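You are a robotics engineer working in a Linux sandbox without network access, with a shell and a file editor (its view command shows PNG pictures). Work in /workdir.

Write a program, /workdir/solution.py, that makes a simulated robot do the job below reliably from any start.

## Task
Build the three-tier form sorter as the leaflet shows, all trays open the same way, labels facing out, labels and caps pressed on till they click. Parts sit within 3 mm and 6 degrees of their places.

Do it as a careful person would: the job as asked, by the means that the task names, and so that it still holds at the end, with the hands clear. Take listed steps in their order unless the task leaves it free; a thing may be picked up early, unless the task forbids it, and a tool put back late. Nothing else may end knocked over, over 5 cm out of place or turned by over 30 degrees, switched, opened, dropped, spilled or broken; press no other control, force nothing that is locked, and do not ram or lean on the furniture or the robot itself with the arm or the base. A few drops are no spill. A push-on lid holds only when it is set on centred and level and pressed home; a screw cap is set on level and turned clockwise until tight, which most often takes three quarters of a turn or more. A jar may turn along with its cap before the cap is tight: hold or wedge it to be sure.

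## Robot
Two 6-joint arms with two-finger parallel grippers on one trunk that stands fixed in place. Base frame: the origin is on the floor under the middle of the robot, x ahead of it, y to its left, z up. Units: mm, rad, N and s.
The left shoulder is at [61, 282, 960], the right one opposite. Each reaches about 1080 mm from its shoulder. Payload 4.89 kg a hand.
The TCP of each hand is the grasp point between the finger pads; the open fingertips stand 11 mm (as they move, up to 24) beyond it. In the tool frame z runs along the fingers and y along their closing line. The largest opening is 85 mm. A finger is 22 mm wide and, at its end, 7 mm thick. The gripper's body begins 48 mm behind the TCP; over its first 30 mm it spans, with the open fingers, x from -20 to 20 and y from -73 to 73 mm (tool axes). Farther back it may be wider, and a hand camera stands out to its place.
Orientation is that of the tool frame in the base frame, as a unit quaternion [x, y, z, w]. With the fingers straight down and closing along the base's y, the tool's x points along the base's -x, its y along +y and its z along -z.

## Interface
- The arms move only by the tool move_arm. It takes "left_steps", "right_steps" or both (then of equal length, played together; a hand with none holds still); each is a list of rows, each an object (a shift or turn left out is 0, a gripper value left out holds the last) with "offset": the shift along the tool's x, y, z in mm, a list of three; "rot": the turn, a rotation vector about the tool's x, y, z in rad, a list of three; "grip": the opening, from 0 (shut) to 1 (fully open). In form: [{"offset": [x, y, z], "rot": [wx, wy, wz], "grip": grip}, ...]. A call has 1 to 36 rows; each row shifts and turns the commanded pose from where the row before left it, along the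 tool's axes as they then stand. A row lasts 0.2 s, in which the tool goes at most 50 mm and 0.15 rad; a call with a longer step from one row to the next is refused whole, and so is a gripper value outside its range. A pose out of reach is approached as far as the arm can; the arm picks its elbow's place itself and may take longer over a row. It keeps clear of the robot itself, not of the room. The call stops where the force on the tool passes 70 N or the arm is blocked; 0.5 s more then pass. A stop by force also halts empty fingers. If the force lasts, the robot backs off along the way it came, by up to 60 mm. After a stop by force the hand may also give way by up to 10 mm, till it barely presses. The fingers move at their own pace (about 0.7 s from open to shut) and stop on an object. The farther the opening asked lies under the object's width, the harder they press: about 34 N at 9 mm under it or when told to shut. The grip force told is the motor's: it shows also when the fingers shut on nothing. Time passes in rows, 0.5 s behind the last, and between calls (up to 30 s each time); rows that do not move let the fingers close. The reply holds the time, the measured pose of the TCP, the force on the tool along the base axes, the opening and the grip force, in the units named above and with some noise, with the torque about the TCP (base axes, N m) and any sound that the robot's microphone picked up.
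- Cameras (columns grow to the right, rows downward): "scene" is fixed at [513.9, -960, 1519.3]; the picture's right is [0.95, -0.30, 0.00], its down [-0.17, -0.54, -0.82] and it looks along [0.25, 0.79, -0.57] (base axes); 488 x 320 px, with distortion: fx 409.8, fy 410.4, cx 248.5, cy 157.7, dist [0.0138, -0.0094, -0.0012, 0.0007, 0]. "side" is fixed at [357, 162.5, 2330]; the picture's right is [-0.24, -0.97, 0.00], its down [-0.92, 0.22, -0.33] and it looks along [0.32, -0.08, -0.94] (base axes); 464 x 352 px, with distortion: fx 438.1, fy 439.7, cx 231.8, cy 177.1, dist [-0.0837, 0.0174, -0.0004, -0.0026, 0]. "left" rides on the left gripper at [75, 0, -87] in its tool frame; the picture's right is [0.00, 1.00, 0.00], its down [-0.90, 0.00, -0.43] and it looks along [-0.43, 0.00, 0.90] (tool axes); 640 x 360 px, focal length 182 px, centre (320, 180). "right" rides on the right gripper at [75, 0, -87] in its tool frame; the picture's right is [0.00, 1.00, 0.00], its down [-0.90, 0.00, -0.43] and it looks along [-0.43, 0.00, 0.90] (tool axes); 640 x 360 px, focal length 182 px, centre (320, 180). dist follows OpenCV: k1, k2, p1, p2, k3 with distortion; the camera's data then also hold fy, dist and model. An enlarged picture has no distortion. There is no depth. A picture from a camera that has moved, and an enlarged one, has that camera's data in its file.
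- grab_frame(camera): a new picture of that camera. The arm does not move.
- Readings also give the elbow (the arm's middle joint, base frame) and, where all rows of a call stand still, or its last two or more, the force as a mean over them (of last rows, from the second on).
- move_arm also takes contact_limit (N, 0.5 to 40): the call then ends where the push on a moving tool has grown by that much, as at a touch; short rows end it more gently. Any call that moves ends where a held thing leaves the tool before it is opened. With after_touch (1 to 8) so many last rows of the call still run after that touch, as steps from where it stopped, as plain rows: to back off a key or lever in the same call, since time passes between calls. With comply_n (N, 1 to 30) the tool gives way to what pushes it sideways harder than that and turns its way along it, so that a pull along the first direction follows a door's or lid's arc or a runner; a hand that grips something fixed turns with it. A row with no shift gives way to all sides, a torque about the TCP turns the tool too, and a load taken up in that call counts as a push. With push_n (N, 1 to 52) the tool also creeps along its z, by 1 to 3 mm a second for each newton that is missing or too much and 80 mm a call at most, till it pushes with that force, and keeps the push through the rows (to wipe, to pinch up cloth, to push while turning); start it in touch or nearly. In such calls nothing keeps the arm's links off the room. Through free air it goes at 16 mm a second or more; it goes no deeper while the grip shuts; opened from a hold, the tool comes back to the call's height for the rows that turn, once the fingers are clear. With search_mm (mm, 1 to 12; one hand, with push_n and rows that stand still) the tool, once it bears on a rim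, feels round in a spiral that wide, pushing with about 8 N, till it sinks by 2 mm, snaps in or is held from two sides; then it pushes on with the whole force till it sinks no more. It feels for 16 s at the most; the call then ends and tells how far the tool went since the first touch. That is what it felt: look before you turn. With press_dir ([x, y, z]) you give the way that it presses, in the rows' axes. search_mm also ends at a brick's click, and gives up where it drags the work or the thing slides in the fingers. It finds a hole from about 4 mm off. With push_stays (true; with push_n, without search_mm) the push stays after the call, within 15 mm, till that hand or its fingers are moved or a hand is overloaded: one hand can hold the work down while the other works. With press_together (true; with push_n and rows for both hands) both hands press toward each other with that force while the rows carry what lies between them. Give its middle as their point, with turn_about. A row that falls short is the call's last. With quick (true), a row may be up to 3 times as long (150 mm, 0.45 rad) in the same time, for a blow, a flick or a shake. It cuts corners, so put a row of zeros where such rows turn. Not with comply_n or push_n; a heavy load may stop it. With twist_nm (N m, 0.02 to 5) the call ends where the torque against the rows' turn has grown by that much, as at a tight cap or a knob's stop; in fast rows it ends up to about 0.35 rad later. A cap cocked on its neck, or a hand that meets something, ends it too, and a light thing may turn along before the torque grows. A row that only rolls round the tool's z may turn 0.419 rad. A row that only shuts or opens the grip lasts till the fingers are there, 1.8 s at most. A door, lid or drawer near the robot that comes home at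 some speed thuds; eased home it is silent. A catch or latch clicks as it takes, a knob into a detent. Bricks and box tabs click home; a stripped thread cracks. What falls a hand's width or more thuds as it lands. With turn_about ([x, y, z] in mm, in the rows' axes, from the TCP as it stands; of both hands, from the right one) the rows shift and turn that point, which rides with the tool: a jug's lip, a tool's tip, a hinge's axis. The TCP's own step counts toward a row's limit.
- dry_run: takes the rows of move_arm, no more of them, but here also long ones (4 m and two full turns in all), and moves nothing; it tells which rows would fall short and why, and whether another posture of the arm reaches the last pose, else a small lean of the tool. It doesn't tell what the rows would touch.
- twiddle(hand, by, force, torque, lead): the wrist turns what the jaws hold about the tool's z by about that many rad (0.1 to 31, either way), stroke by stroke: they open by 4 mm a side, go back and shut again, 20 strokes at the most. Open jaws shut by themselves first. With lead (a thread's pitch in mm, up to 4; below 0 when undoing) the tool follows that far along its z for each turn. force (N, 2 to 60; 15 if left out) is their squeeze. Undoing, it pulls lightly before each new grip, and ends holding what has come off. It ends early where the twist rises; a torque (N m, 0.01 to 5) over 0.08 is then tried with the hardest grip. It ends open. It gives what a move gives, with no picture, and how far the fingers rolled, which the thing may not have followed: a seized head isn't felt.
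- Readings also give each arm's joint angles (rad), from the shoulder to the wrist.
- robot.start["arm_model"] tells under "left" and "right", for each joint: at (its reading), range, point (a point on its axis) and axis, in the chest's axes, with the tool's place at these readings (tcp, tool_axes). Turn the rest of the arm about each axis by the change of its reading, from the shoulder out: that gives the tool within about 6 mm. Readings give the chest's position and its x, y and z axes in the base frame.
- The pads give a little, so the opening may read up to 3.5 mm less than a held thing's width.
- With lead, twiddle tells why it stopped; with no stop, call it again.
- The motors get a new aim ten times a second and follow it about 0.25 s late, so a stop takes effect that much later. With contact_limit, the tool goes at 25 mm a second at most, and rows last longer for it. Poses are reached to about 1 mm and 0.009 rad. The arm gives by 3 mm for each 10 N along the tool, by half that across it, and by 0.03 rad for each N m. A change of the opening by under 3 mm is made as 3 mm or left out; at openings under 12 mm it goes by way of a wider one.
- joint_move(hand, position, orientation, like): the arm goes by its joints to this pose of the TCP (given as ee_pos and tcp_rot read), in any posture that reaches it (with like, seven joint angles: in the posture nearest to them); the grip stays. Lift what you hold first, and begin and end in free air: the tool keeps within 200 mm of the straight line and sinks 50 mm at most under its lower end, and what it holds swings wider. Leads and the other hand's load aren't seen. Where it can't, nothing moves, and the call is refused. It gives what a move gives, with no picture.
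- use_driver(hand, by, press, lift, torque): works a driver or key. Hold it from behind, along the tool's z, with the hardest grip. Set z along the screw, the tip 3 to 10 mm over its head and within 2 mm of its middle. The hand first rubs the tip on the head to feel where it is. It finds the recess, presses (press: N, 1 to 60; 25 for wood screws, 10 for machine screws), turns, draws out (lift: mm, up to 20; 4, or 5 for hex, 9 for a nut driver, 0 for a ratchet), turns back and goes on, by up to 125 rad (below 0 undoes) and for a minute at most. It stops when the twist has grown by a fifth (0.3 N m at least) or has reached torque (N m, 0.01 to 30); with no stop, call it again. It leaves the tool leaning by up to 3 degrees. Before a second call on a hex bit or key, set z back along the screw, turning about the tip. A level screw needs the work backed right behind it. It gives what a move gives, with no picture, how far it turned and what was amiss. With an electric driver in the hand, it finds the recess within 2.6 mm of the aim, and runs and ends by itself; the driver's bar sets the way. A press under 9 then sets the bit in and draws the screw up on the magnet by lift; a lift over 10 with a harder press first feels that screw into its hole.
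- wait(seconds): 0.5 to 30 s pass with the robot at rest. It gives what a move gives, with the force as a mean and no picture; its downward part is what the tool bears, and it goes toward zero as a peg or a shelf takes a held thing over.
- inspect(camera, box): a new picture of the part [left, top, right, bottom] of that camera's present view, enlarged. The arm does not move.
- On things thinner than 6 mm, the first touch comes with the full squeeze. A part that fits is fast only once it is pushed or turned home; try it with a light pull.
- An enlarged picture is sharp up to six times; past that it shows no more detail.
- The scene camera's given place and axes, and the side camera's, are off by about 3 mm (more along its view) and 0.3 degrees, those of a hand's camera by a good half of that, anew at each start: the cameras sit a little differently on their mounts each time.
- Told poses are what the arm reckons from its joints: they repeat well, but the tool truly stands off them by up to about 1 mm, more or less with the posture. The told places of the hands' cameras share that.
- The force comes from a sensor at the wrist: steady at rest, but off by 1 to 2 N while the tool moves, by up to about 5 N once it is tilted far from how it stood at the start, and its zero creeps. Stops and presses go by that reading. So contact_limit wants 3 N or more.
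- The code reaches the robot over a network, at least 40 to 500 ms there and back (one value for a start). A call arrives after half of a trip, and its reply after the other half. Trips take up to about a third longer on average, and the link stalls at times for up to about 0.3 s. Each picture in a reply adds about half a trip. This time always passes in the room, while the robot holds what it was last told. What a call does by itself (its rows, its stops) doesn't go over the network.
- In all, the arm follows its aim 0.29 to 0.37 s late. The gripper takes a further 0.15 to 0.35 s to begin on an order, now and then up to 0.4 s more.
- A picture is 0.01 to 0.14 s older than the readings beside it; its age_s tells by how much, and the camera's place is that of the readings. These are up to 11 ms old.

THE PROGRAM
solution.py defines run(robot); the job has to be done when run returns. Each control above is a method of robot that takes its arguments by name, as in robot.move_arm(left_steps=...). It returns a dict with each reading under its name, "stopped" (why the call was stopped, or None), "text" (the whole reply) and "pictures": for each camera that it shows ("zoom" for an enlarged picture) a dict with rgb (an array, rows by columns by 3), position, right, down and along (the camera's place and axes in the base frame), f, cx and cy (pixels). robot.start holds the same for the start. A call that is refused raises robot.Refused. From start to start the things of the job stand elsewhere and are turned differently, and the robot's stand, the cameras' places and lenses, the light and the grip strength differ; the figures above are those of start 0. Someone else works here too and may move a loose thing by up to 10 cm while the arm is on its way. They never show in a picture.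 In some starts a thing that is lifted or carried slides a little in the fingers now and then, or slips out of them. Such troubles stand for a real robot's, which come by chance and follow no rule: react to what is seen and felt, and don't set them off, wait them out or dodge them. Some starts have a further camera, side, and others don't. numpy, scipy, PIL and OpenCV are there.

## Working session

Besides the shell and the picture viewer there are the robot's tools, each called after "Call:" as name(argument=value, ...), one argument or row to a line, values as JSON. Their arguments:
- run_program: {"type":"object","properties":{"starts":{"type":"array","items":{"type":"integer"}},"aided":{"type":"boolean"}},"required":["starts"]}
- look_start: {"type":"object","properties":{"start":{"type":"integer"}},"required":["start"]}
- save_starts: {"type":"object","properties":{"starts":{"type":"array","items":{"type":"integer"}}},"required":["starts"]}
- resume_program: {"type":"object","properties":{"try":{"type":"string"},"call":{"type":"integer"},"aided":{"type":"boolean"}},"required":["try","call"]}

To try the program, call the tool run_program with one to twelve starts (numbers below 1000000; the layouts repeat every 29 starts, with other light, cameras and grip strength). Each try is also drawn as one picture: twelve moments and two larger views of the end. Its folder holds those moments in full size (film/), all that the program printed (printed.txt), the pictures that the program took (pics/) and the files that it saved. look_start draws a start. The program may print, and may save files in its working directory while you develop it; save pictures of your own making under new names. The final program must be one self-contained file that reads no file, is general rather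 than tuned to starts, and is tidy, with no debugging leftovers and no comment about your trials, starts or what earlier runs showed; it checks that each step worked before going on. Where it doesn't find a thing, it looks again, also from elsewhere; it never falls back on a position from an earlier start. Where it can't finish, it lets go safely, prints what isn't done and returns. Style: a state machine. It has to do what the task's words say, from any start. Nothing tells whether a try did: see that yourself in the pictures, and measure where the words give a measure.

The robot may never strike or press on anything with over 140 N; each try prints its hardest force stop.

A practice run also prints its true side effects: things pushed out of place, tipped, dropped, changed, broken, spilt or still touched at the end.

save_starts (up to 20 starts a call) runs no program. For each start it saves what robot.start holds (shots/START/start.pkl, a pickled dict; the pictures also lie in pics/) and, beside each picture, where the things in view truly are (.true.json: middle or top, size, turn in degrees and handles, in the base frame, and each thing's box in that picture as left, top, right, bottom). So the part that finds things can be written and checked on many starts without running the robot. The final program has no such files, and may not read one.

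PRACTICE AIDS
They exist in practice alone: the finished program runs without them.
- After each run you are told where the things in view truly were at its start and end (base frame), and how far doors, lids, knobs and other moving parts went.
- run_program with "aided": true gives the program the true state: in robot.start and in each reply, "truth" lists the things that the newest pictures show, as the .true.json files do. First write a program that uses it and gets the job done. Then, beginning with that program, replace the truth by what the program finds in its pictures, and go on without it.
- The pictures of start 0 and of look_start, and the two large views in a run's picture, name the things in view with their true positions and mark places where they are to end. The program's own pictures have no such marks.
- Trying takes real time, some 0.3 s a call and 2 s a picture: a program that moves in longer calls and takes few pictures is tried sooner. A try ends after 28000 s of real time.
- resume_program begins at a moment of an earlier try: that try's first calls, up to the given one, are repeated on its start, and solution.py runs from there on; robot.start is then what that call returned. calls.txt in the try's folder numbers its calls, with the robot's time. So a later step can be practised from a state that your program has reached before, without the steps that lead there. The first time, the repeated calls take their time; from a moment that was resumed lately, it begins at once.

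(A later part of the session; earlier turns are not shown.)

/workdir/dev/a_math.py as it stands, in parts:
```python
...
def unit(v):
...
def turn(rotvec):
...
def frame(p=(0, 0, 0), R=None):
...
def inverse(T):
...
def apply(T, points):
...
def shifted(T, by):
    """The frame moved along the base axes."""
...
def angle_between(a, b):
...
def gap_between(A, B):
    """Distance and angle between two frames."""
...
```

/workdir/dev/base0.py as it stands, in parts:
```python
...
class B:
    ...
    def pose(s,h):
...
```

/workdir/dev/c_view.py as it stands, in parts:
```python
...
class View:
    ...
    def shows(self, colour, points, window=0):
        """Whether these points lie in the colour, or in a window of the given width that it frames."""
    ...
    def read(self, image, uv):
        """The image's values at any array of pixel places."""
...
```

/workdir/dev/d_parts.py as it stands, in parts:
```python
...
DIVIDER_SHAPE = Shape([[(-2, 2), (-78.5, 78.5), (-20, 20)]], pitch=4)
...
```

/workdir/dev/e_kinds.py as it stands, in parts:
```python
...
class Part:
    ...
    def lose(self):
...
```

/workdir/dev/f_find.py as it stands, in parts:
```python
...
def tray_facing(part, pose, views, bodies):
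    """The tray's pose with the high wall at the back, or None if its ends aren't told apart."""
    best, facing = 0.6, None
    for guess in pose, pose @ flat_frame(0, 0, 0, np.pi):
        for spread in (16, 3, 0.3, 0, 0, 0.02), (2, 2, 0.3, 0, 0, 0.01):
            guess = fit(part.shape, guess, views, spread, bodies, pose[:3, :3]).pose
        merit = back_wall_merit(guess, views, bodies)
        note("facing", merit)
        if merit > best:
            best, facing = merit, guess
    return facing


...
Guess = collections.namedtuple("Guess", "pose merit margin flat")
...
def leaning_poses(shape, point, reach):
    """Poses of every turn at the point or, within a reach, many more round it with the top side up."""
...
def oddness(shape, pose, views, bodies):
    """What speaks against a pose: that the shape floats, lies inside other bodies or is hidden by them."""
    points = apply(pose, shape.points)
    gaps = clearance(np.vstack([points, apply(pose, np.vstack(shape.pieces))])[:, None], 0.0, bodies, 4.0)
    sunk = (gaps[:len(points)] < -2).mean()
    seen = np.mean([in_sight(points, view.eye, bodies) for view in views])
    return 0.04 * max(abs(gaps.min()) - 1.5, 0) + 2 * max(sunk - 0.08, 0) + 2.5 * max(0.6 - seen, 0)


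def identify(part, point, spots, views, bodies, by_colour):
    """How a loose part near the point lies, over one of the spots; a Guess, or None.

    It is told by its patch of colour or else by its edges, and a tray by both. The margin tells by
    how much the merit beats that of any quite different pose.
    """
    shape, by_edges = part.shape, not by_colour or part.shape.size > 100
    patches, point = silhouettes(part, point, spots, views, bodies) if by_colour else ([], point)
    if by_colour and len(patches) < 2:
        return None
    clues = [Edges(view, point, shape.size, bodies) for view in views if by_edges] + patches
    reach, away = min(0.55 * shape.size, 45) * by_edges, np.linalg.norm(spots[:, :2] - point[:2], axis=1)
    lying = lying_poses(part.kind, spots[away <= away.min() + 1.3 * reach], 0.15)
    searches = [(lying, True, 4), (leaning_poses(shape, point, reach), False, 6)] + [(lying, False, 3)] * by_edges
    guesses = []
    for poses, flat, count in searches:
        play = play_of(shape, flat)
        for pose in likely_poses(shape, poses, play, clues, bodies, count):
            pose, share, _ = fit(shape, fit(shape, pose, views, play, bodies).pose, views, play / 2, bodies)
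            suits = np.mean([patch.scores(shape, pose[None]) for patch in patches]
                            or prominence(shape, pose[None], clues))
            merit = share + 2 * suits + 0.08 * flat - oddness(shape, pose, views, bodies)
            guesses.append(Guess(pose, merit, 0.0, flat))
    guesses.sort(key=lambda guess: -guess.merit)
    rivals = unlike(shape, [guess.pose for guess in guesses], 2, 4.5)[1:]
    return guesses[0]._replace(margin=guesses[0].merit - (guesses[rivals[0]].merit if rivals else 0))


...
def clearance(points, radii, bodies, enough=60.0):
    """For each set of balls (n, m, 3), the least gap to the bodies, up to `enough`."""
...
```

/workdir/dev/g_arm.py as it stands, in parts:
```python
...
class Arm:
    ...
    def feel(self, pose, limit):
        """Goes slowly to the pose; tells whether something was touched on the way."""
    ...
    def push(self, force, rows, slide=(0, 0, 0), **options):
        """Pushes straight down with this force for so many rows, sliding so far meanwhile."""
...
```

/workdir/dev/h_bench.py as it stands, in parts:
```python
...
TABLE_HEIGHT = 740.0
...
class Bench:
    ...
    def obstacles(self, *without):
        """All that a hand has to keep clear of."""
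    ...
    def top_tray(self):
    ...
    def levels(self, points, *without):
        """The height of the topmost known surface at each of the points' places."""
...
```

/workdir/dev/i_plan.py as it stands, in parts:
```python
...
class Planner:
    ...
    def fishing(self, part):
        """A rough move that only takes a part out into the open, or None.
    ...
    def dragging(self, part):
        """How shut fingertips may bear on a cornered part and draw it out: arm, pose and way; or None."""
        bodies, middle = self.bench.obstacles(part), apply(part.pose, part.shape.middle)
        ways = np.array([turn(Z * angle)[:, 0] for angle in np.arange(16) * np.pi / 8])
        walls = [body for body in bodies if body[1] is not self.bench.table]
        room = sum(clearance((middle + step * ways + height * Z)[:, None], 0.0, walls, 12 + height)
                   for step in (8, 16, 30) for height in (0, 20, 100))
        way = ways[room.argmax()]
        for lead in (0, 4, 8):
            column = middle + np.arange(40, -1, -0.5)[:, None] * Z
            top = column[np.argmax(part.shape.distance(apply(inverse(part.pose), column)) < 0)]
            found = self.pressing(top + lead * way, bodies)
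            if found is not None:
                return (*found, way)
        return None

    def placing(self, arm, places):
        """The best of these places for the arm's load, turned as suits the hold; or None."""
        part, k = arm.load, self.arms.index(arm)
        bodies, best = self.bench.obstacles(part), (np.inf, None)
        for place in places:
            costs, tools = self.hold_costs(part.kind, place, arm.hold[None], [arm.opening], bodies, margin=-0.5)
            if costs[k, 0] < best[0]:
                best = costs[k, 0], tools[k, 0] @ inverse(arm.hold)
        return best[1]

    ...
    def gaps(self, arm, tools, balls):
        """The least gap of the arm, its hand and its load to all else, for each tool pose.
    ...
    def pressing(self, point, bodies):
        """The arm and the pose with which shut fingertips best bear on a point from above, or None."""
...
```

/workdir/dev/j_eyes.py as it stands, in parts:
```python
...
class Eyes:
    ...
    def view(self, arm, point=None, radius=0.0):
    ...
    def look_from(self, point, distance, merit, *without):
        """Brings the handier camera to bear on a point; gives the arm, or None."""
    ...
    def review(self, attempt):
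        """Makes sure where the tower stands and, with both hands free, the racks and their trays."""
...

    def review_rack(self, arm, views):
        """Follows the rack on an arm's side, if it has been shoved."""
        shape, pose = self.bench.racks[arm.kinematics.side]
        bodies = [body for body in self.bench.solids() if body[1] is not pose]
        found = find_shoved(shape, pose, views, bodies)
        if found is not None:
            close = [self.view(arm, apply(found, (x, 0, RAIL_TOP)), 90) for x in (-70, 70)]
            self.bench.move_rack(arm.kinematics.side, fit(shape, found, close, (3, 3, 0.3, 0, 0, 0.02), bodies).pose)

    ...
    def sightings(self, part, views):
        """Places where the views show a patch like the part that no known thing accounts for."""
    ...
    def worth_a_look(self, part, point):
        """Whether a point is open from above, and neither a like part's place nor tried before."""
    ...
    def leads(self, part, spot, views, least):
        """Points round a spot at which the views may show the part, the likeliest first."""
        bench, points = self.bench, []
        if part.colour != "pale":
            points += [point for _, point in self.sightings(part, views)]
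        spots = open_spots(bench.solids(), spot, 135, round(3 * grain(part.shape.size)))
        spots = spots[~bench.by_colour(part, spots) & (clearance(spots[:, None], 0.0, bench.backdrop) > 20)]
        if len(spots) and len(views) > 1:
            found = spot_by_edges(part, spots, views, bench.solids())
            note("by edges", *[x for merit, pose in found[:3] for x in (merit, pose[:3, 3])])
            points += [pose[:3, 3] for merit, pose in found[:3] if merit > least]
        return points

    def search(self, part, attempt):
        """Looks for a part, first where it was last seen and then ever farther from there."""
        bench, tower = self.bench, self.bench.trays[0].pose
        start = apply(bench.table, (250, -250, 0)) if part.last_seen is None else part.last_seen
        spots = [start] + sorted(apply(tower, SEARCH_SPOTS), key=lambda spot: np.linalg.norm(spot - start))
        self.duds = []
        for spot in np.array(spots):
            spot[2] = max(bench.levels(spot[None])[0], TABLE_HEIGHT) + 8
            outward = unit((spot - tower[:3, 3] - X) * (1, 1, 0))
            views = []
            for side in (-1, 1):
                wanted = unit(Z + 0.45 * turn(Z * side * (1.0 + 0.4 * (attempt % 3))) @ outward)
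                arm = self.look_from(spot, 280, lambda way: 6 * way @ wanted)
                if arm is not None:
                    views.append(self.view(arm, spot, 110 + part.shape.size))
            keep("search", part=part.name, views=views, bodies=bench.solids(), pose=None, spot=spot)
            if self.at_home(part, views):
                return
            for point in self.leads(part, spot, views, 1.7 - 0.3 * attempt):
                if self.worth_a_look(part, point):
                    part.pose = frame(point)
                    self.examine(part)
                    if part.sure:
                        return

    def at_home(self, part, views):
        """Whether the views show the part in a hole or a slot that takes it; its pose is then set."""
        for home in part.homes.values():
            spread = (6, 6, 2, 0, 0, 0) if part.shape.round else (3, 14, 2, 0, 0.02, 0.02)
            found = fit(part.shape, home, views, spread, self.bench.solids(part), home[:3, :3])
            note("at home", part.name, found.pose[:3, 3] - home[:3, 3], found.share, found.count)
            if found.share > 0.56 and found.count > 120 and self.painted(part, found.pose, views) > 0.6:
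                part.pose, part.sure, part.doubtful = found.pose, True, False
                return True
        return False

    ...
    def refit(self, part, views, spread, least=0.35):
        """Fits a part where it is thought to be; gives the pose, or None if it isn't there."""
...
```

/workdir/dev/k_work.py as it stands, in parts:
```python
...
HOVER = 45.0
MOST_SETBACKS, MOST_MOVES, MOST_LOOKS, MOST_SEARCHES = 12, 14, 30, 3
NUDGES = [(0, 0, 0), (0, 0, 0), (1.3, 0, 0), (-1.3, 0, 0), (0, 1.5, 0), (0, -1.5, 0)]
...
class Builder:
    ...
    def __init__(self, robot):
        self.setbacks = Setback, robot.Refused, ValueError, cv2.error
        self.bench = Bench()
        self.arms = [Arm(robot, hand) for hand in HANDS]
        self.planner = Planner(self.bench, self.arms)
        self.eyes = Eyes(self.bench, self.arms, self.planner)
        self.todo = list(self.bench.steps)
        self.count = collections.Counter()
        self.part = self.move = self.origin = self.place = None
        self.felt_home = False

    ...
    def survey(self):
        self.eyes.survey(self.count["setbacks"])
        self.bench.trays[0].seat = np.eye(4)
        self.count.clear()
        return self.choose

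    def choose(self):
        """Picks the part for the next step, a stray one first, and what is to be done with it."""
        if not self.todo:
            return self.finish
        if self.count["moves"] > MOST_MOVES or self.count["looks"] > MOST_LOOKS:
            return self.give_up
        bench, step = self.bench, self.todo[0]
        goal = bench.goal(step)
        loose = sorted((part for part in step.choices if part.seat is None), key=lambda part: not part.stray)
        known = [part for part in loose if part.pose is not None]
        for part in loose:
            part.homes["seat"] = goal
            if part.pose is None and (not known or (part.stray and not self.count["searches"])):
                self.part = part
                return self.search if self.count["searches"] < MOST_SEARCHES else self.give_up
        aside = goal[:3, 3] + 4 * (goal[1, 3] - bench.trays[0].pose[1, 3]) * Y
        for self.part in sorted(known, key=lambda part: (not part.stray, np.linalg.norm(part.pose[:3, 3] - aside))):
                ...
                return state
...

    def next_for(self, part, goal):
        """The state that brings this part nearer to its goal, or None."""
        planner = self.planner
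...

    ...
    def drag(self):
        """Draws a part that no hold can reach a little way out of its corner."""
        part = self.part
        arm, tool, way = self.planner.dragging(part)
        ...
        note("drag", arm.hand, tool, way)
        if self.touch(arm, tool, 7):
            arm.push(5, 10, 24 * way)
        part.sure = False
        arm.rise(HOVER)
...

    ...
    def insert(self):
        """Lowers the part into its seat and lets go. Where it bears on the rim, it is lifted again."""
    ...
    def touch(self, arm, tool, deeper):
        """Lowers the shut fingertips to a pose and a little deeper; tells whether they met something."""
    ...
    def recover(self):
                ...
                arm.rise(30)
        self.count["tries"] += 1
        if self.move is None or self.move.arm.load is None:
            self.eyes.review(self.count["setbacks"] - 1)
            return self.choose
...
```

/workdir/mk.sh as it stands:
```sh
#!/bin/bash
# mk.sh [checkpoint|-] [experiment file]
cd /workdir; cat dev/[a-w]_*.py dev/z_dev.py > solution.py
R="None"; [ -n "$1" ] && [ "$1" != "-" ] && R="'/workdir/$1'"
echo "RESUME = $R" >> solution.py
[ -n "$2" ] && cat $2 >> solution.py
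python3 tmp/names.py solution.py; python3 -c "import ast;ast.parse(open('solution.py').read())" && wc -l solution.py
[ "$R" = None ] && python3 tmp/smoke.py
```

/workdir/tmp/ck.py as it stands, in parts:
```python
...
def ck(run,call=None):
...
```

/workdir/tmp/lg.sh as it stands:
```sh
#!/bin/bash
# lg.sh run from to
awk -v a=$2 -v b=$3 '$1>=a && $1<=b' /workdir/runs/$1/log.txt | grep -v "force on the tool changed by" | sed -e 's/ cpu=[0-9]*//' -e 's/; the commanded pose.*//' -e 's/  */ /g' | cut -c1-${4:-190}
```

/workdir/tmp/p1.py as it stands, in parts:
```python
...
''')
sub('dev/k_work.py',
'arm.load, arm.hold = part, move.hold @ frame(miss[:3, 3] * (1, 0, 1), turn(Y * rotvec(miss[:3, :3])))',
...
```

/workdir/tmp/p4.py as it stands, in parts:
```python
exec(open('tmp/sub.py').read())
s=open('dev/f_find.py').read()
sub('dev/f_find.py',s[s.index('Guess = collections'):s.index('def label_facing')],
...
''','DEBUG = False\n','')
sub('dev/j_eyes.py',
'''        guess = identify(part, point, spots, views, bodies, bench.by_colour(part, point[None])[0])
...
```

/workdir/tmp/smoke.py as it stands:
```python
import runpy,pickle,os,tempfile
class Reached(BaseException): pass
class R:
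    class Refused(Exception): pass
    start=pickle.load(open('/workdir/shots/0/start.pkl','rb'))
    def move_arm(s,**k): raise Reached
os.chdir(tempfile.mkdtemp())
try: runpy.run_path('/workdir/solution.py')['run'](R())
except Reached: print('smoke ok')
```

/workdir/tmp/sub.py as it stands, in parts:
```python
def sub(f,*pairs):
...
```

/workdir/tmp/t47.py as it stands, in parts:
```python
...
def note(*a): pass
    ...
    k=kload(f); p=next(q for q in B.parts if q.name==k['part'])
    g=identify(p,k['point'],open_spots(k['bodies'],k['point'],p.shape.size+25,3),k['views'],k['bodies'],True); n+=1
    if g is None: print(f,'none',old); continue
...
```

```bash
cd /workdir && python3 - <<'E'
exec(open('tmp/sub.py').read())
sub('dev/f_find.py','''    sunk = (gaps[:len(points)] < -2).mean()
''','''    sunk = (np.minimum(gaps[:len(points)], points[:, 2] - TABLE_HEIGHT) < -2).mean()
''','''def identify(part, point, spots, views, bodies, by_colour):
    """How a loose part near the point lies, over one of the spots; a Guess, or None.
''','''def pallor(shape, pose, views):
    """How squarely and how pale the views show the face of a plate."""
    return np.mean([abs(unit(view.eye - pose[:3, 3]) @ pose[:3, 0])
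                    * view.shows("pale", apply(pose, 0.75 * shape.points)).mean() for view in views])


def identify(part, spots, views, bodies, by_colour):
    """How a loose part lies near its rough pose, over one of the spots; a Guess, or None.
''','''    shape, by_edges = part.shape, not by_colour or part.shape.size > 100
''','''    shape, point, by_edges = part.shape, part.pose[:3, 3], not by_colour or part.shape.size > 100
''','''    searches = [(lying, True, 4), (leaning_poses(shape, point, reach), False, 6)] + [(lying, False, 3)] * by_edges
''','''    searches = [(lying, True, 4), (leaning_poses(shape, point, reach), False, 6)]
    searches += [(lying, False, 3), (part.pose[None], False, 1)] * by_edges
''','''            guesses.append(Guess(pose, merit, 0.0, flat))
''','''            merit += pallor(shape, pose, views) - 0.45 if shape is DIVIDER_SHAPE else 0.0
            guesses.append(Guess(pose, merit, 0.0, flat))
''')
sub('dev/j_eyes.py','identify(part, point, spots,','identify(part, spots,',
'''        """Points round a spot at which the views may show the part, the likeliest first."""
        bench, points = self.bench, []
        if part.colour != "pale":
            points += [point for _, point in self.sightings(part, views)]
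''','''        """Rough poses round a spot in which the views may show the part, the likeliest first."""
        bench, poses = self.bench, []
        if part.colour != "pale":
            poses += [frame(point) for _, point in self.sightings(part, views)]
''','''            points += [pose[:3, 3] for merit, pose in found[:3] if merit > least]
        return points
''','''            poses += [pose for merit, pose in found[:3] if merit > least]
        return poses
''','''            for point in self.leads(part, spot, views, 1.7 - 0.3 * attempt):
                if self.worth_a_look(part, point):
                    part.pose = frame(point)
''','''            for pose in self.leads(part, spot, views, 1.7 - 0.3 * attempt):
                if self.worth_a_look(part, pose[:3, 3]):
                    part.pose = pose
''','''            spread = (6, 6, 2, 0, 0, 0) if part.shape.round else (3, 14, 2, 0, 0.02, 0.02)
''','''            spread, least = ((6, 6, 2, 0, 0, 0), 0.56) if part.shape.round else ((3, 14, 2, 0, 0.02, 0.02), 0.66)
''','found.share > 0.56 and found.count > 120','found.share > least and found.count > 120',
'''    def review_rack(self, arm, views):
''','''    def still_seated(self, part):
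        """Whether a built-in part is seen in its seat, from where the hands stand or else from close by."""
        point = part.pose[:3, 3]

        def seen_by(arm):
            views = [self.view(arm, point, part.shape.size + 15)]
            return self.refit(part, views, (1.5, 1.5, 1, 0, 0, 0), 0.45) is not None

        if any(map(seen_by, sorted(self.arms, key=lambda arm: gap_between(arm.pose, part.pose)[0]))):
            return True
        arm = self.look_from(point, 200, lambda way: -4 * abs(angle_between(way, Z) - 0.6), part)
        return arm is None or seen_by(arm)

    def review_rack(self, arm, views):
''')
sub('dev/k_work.py','''        if not self.todo:
            return self.finish
''','''        if not self.count["audits"] and (not self.todo or self.todo[0].choices[0] in self.bench.trays):
            return self.audit
        if not self.todo:
            return self.finish
''','''    def next_for(self, part, goal):
''','''    def audit(self):
        """Before a tier is covered or the job ends: takes up again each step whose part has left its seat."""
        bench = self.bench
        self.eyes.review(0)
        for step, part in self.done[::-1]:
            if step.support is bench.top_tray() and not self.eyes.still_seated(part):
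                print(f"Undone: {step.name}")
                self.done = [each for each in self.done if each[1] is not part]
                self.todo.insert(0, step)
                self.undone += 1
                part.seat, part.last_seen = None, part.pose[:3, 3]
                part.lose()
        self.count["audits"] += 1
        return self.choose if self.undone <= MOST_UNDONE else self.give_up

    def next_for(self, part, goal):
''','''        self.todo = list(self.bench.steps)
''','''        self.todo, self.done, self.undone = list(self.bench.steps), [], 0
''','''MOST_SETBACKS, MOST_MOVES, MOST_LOOKS, MOST_SEARCHES = 12, 14, 30, 3''','''MOST_SETBACKS, MOST_MOVES, MOST_LOOKS, MOST_SEARCHES, MOST_UNDONE = 12, 14, 30, 3, 8''',
'''        self.count.clear()
        self.eyes.duds = []
''','''        self.done.append((step, self.part))
        self.count.clear()
        self.eyes.duds = []
''','''        self.count["tries"] += 1
        if self.move is None or''','''        self.count["tries"] += 1
        self.count["audits"] = 0
        if self.move is None or''',
'''        """Draws a part that no hold can reach a little way out of its corner."""
''','''        """Draws a part that no hold can reach a little way out of its corner, or pushes the divider out."""
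''','''        if self.touch(arm, tool, 7):
            arm.push(5, 10, 24 * way)
''','''        if part is self.bench.divider:
            self.touch(arm, tool, 0)
            arm.feel(shifted(arm.pose, 80 * way), 7)
        elif self.touch(arm, tool, 7):
            arm.push(5, 10, 24 * way)
''')
sub('dev/i_plan.py','''        bodies, middle = self.bench.obstacles(part), apply(part.pose, part.shape.middle)
        ways = np.array([turn(Z * angle)[:, 0] for angle in np.arange(16) * np.pi / 8])
        walls = [body for body in bodies if body[1] is not self.bench.table]
        room = sum(clearance((middle + step * ways + height * Z)[:, None], 0.0, walls, 12 + height)
                   for step in (8, 16, 30) for height in (0, 20, 100))
        way = ways[room.argmax()]
''','''        if part is self.bench.divider:
            return self.shoving(part)
        bodies, middle = self.bench.obstacles(part), apply(part.pose, part.shape.middle)
        way = self.freest(part, [turn(Z * angle)[:, 0] for angle in np.arange(16) * np.pi / 8], (8, 16, 30))[0]
''','''    def placing(self, arm, places):
''','''    def shoving(self, part):
        """How shut fingertips may stand behind a plate's end to push it along: arm, pose and way; or None."""
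        along = unit(part.pose[:3, 1] * (1, 1, 0))
        for way in self.freest(part, [along, -along], range(20, 161, 20)):
            behind = apply(part.pose, -np.sign(way @ along) * part.shape.most * Y) - 16 * way
            behind[2] = max(behind[2] - 4, self.bench.levels(behind[None], part)[0] + 2.5)
            found = self.pressing(behind, self.bench.obstacles())
            if found is not None and apply(inverse(self.bench.table), part.pose[:3, 3] + 64 * way)[0] > 40:
                return (*found, way)
        return None

    def freest(self, part, ways, steps):
        """These level ways out from a part, the one with the most room at these distances first."""
        ways, middle = np.array(ways), apply(part.pose, part.shape.middle)
        walls = [body for body in self.bench.obstacles(part) if body[1] is not self.bench.table]
        room = sum(clearance((middle + step * ways + height * Z)[:, None], 0.0, walls, 12 + height)
                   for step in steps for height in (0, 20, 100))
        return ways[np.argsort(-room)]

    def placing(self, arm, places):
''')
E
./mk.sh -; sed -i "s/g=identify(p,k\['point'\],/p.pose=frame(k['point']); g=identify(p,/" tmp/t34.py tmp/t41.py tmp/t47.py
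cat > tmp/t49.py <<'E'
exec(open('/workdir/tmp/ck.py').read())
b=ck('031_start69',509); p=b.bench.divider; r=b.planner.dragging(p); note(r[0].hand,*r[1:])
for d in (40,64,128):
    P=p.pose; p.pose=shifted(P,d*r[2]); m=b.planner.fishing(p); note(d,m and m.pick,m and m.width); p.pose=P
E
python3 tmp/t49.py;  n=$(grep "SETBACK the blue tray" runs/031_start61/log.txt | head -1| awk '{print $1}'); tmp/lg.sh 031_start61 $((n-50)) $((n+40)) 150 | grep -v "at home\|sighting\|== \|shoved\|refit [gr].* tray\|by edges\|plan ri" | cut -c1-175 | head -44
```

```text
UNDEFINED run experiment
2762 solution.py
smoke ok
/workdir/runs/031_start69/c0509.pkl drag
   # right <861.0 -282.6 778.2 x[-0.87  0.5   0.  ] z[ 0.  0. -1.]> [-1.0 -0.1 -0.0]
   # fishing divider
   # 40 None None
   # fishing divider 2.36 3.94 5.40
   # 64 <647.5 -291.3 774.7 x[-1.   -0.08 -0.  ] z[ 0.03 -0.4  -0.92]> 40.00
   # fishing divider 2.34 3.91 3.69 5.35 5.13
   # 128 <608.6 -294.2 774.7 x[-1.   -0.08 -0.  ] z[ 0.03 -0.4  -0.92]> 40.00
 167 reply {'heard': 'thud'}
 168 INJECTED riser [952.7 160.7 873.1]
 168 SETBACK injected drop 
 174 refit blue tray [-1.5 0.5 -0.2] [0.0 -0.0 -0.002] 0.64 966 1.00
 186 recognised riser <917.6 172.9 747.0 x[-0. 0. -1.] z[-0.73 0.68 0. ]> 2.09 2.09 True False
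 186 fishing riser
 186 fishing riser 6.59 5.36
 186 move rear left riser on the blue tray left 5.36 14.00 False <916.5 176.2 767.5 x[-0.31 0.95 0. ] z[-0. 0. -1.]> None
 188 refit riser [0.6 0.3 -0.0] [-0.001 -0.001 0.002] 0.80 127 1.00
 191 gripped False [-0.2 -0.3 0.3] [0.002 0.003 0.002] 13.60 [-0.5 -2.5 0.8]
 194 laid True [-0.1 0.3 0.8] [0.001 -0.006 -0.0] [-0.4 -0.3 1.2]
 196 fishing riser
 202 recognised riser <792.5 295.9 757.0 x[-0. -0. -1.] z[ 0.95 0.31 -0. ]> 2.69 2.69 False False
 202 fishing riser
 202 move rear left riser on the blue tray left 4.30 14.00 True <771.5 289.2 778.0 x[-0.73 -0.23 -0.64] z[ 0.61 0.2 -0.77]> <953.2 155.7 796.0 x[ 1. -
 204 refit riser [1.9 1.0 0.2] [0.0 -0.001 0.007] 0.59 111 1.00
 207 gripped False [-0.2 0.1 -0.3] [0.005 -0.003 -0.001] 13.60 [-1.0 -0.6 0.3]
 210 in hand riser [-0.5 0.7 -0.4] [0.006 -0.011 0.007] 0.63 0.63 106
 213 refit blue tray [0.2 -1.2 0.9] [-0.001 0.002 -0.019] 0.31 409 1.00
 216 refit blue tray [2.9 6.4 0.2] [0.0 0.0 -0.024] 0.31 379 1.00
 216 SETBACK the blue tray is not where it was 
 220 in hand riser [-0.4 0.5 -0.6] [0.005 -0.019 0.005] 0.60 0.60 106
 223 refit blue tray [-0.5 -6.2 0.8] [-0.0 0.001 -0.022] 0.32 381 1.00
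 226 refit blue tray [1.2 5.3 0.3] [0.001 -0.0 -0.015] 0.25 505 1.00
 226 SETBACK the blue tray is not where it was 
 229 refit blue tray [-0.1 -5.1 -0.0] [0.0 0.0 -0.026] 0.36 517 1.00
 230 facing -0.38
 233 in hand riser [-0.5 1.0 -0.9] [-0.001 0.001 -0.001] 0.63 0.63 106
 236 refit blue tray [1.1 -5.5 0.5] [-0.001 0.001 -0.023] 0.31 466 1.00
 239 refit blue tray [0.8 3.9 0.2] [0.0 0.0 -0.023] 0.26 527 1.00
 239 SETBACK the blue tray is not where it was 
 245 in hand riser [-0.5 0.5 -0.5] [-0.0 -0.017 -0.001] 0.62 0.62 106
 248 refit blue tray [-0.1 -0.5 0.8] [-0.001 0.001 -0.01] 0.33 415 1.00
 251 refit blue tray [1.3 6.3 0.0] [0.0 -0.0 -0.018] 0.27 514 1.00
 251 SETBACK the blue tray is not where it was 
 256 in hand riser [-0.2 0.7 -0.9] [0.002 -0.003 0.001] 0.63 0.63 106
```

```bash
cd /workdir && sed -i 's/best, facing = 0.6, None/best, facing = 0.3 * min(len(views), 2), None/' dev/f_find.py && ./mk.sh - && (tmp/lg.sh 031_start74 205 240 150;  tmp/lg.sh 031_start74 512 645 150) | grep -v "at home\|sighting\|== \|shoved\|refit .* tray\|plan ri" | cut -c1-175 | head -64
```

```text
UNDEFINED run experiment
2762 solution.py
smoke ok
 205 INJECTED riser [755.5 -152.0 850.0]
 205 SETBACK injected drop 
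 216 by edges 1.72 [764.1 -166.3 752.4] 1.55 [695.4 -245.6 748.8] 1.34 [859.3 -216.9 759.5]
 222 recognised riser <763.6 -167.9 747.0 x[-0. 0. -1.] z[ 1. -0.05 -0. ]> 2.08 2.08 True False
 222 fishing riser
 222 drag right <776.9 -177.2 775.2 x[0.71 0.71 0. ] z[-0.51 0.51 -0.7 ]> [1.0 0.0 0.0]
 233 recognised riser <763.2 -168.0 747.0 x[ 0. -0. -1.] z[-1. 0.04 -0. ]> 1.84 0.34 True False
 233 unrecognised cap [798.9 -151.7 763.5] 0.60
 239 unrecognised cap [798.9 -151.7 763.5] None
 239 fishing riser
 239 drag right <776.5 -177.3 775.2 x[0.71 0.71 0. ] z[-0.51 0.51 -0.7 ]> [1.0 0.0 0.0]
 513 in hand riser [0.069 -0.011 0.031] [0.002 0.003 0.008] 0.68 0.68 118
 516 in hand riser [0.116 0.046 0.115] [0.003 0.005 0.01] 0.64 0.64 118
 517 over [0.3 0.5 17.9] [0.002 0.005 -0.004] [0.3 -1.0 -1.4]
 518 down True [0.2 0.3 1.0] [-0.002 -0.01 -0.003] [1.3 -0.6 0.1]
 521 refit riser [0.1 0.5 1.5] [-0.012 -0.005 -0.0] 0.73 94 1.00
 521 fishing riser
 521 drag right <772.1 -178.5 776.9 x[-0.87 -0.5 0. ] z[-0.3 0.52 -0.8 ]> [0.9 -0.4 0.0]
 523 SETBACK the right arm finds no free way 
 527 fishing riser
 527 drag right <772.1 -178.5 776.9 x[-0.87 -0.5 0. ] z[-0.3 0.52 -0.8 ]> [0.9 -0.4 0.0]
 528 SETBACK the right arm finds no free way 
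 532 fishing riser
 532 drag right <772.1 -178.5 776.9 x[-0.87 -0.5 0. ] z[-0.3 0.52 -0.8 ]> [0.9 -0.4 0.0]
 533 SETBACK the right arm finds no free way 
 537 fishing riser
 537 drag right <772.1 -178.5 776.9 x[-0.87 -0.5 0. ] z[-0.3 0.52 -0.8 ]> [0.9 -0.4 0.0]
 538 SETBACK the right arm finds no free way 
 542 fishing riser
 542 fishing riser
 542 move rear right riser on the green tray right 0.97 14.00 True <676.8 -428.0 803.2 x[-0.96 0.1 0.26] z[-0.26 0.03 -0.97]> <935.3 -166.0 872.0 x[ 1
 545 refit riser [2.2 -0.3 0.1] [-0.001 0.0 0.0] 0.77 108 1.00
 548 gripped False [-0.3 0.0 -0.0] [0.003 -0.001 0.002] 13.90 [0.1 -0.8 0.1]
 551 in hand riser [-0.05 0.189 -0.021] [-0.001 -0.002 -0.0] 0.74 0.74 102
 554 in hand riser [0.2 0.1 0.1] [-0.008 -0.001 -0.002] 0.75 0.75 102
 555 over [0.1 -0.8 17.3] [0.001 0.006 -0.002] [0.2 -1.0 0.0]
 556 down True [0.048 0.079 -0.128] [-0.005 -0.002 0.006] [0.4 -0.9 1.2]
 559 refit riser [-0.2 0.3 0.5] [-0.002 0.003 0.0] 0.80 109 1.00
 559 fishing riser
 559 drag left <1012.3 96.4 778.1 x[0.5 0.87 0. ] z[ 0.42 -0.24 -0.88]> [-0.7 0.7 0.0]
 572 recognised riser <1010.7 102.9 744.6 x[-0. -0.01 -1. ] z[ 0.53 0.85 -0.01]> 2.32 0.15 False False
 572 fishing riser
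 572 drag left <1005.2 106.0 775.8 x[0.5 0.87 0. ] z[ 0.42 -0.24 -0.88]> [-0.7 0.7 0.0]
 583 recognised riser <1009.3 109.3 747.0 x[-0. -0. -1.] z[ 0.51 0.86 -0. ]> 2.44 2.44 True False
 583 fishing riser 5.57
 583 move front left riser on the green tray left 5.57 14.00 False <997.5 105.9 770.0 x[-0.51 -0.86 0. ] z[ 0.29 -0.18 -0.94]> <761.3 251.8 755.0 x[ 0
 585 refit riser [-0.066 -0.145 -0.079] [-0.001 0.0 -0.005] 0.76 129 1.00
 588 gripped False [-0.1 0.1 0.2] [0.002 -0.005 0.006] 0.00 [-1.5 0.6 7.4]
 591 SETBACK the riser was not gripped as meant 
 602 recognised riser <1026.3 99.3 747.0 x[-0. -0. -1.] z[ 0.51 0.86 -0. ]> 2.45 0.22 True False
 602 fishing riser
 602 drag left <1020.8 102.5 778.1 x[-0.5 -0.87 0. ] z[ 0.42 -0.24 -0.88]> [-0.9 0.4 0.0]
 613 recognised riser <1017.2 101.5 747.0 x[ 0. 0. -1.] z[0.54 0.84 0. ]> 2.07 0.18 True False
 613 fishing riser
 613 drag left <1011.7 104.7 778.1 x[-0.5 -0.87 0. ] z[ 0.42 -0.24 -0.88]> [-0.7 0.7 0.0]
 624 recognised riser <1018.5 103.0 747.0 x[-0. -0. -1.] z[ 0.5 0.86 -0. ]> 2.42 2.42 True False
 624 fishing riser
 624 fishing riser
 624 SETBACK no way is found to take the front left riser on the green tray 
 635 recognised riser <1018.3 103.2 747.0 x[-0. -0. -1.] z[ 0.5 0.86 -0. ]> 2.41 0.36 True False
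 635 fishing riser
 643 recognised riser <763.7 -168.2 747.0 x[ 0. -0. -1.] z[ 0.99 -0.1 0. ]> 1.84 1.84 True False
 643 fishing riser
 643 fishing riser
```

```bash
cd /workdir; ls; ls dev; wc -l dev/*.py; cat mk.sh; ls runs | tail -30; df -h /workdir | tail -1
```

```text
dev
mk.sh
old
pics
runs
shots
solution.py
start0
tmp
a_math.py
b_shape.py
base0.py
c_view.py
d_parts.py
e1.py
e2.py
e3.py
e4.py
e5.py
e6.py
e7.py
e8.py
e9.py
e_kinds.py
f_find.py
g_arm.py
h_bench.py
i_plan.py
j_eyes.py
k_work.py
x_rig.py
z_dev.py
   172 dev/a_math.py
   115 dev/b_shape.py
    41 dev/base0.py
   245 dev/c_view.py
   102 dev/d_parts.py
    28 dev/e1.py
    25 dev/e2.py
     6 dev/e3.py
    28 dev/e4.py
    36 dev/e5.py
    29 dev/e6.py
    34 dev/e7.py
    21 dev/e8.py
     3 dev/e9.py
   101 dev/e_kinds.py
   465 dev/f_find.py
   178 dev/g_arm.py
   140 dev/h_bench.py
   358 dev/i_plan.py
   393 dev/j_eyes.py
   403 dev/k_work.py
    71 dev/x_rig.py
    89 dev/z_dev.py
  3083 total
#!/bin/bash
# mk.sh [checkpoint|-] [experiment file]
cd /workdir; cat dev/[a-w]_*.py dev/z_dev.py > solution.py
R="None"; [ -n "$1" ] && [ "$1" != "-" ] && R="'/workdir/$1'"
echo "RESUME = $R" >> solution.py
[ -n "$2" ] && cat $2 >> solution.py
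python3 tmp/names.py solution.py; python3 -c "import ast;ast.parse(open('solution.py').read())" && wc -l solution.py
[ "$R" = None ] && python3 tmp/smoke.py
029_start53
029_start54
029_start55
029_start56
029_start57
029_start59
030_start61
030_start62
030_start63
030_start64
030_start65
030_start66
030_start68
030_start69
030_start70
030_start71
030_start72
030_start74
031_start61
031_start62
031_start63
031_start64
031_start65
031_start66
031_start68
031_start69
031_start70
031_start71
031_start72
031_start74
/dev/vda        252G   13G   69G  16% /
```

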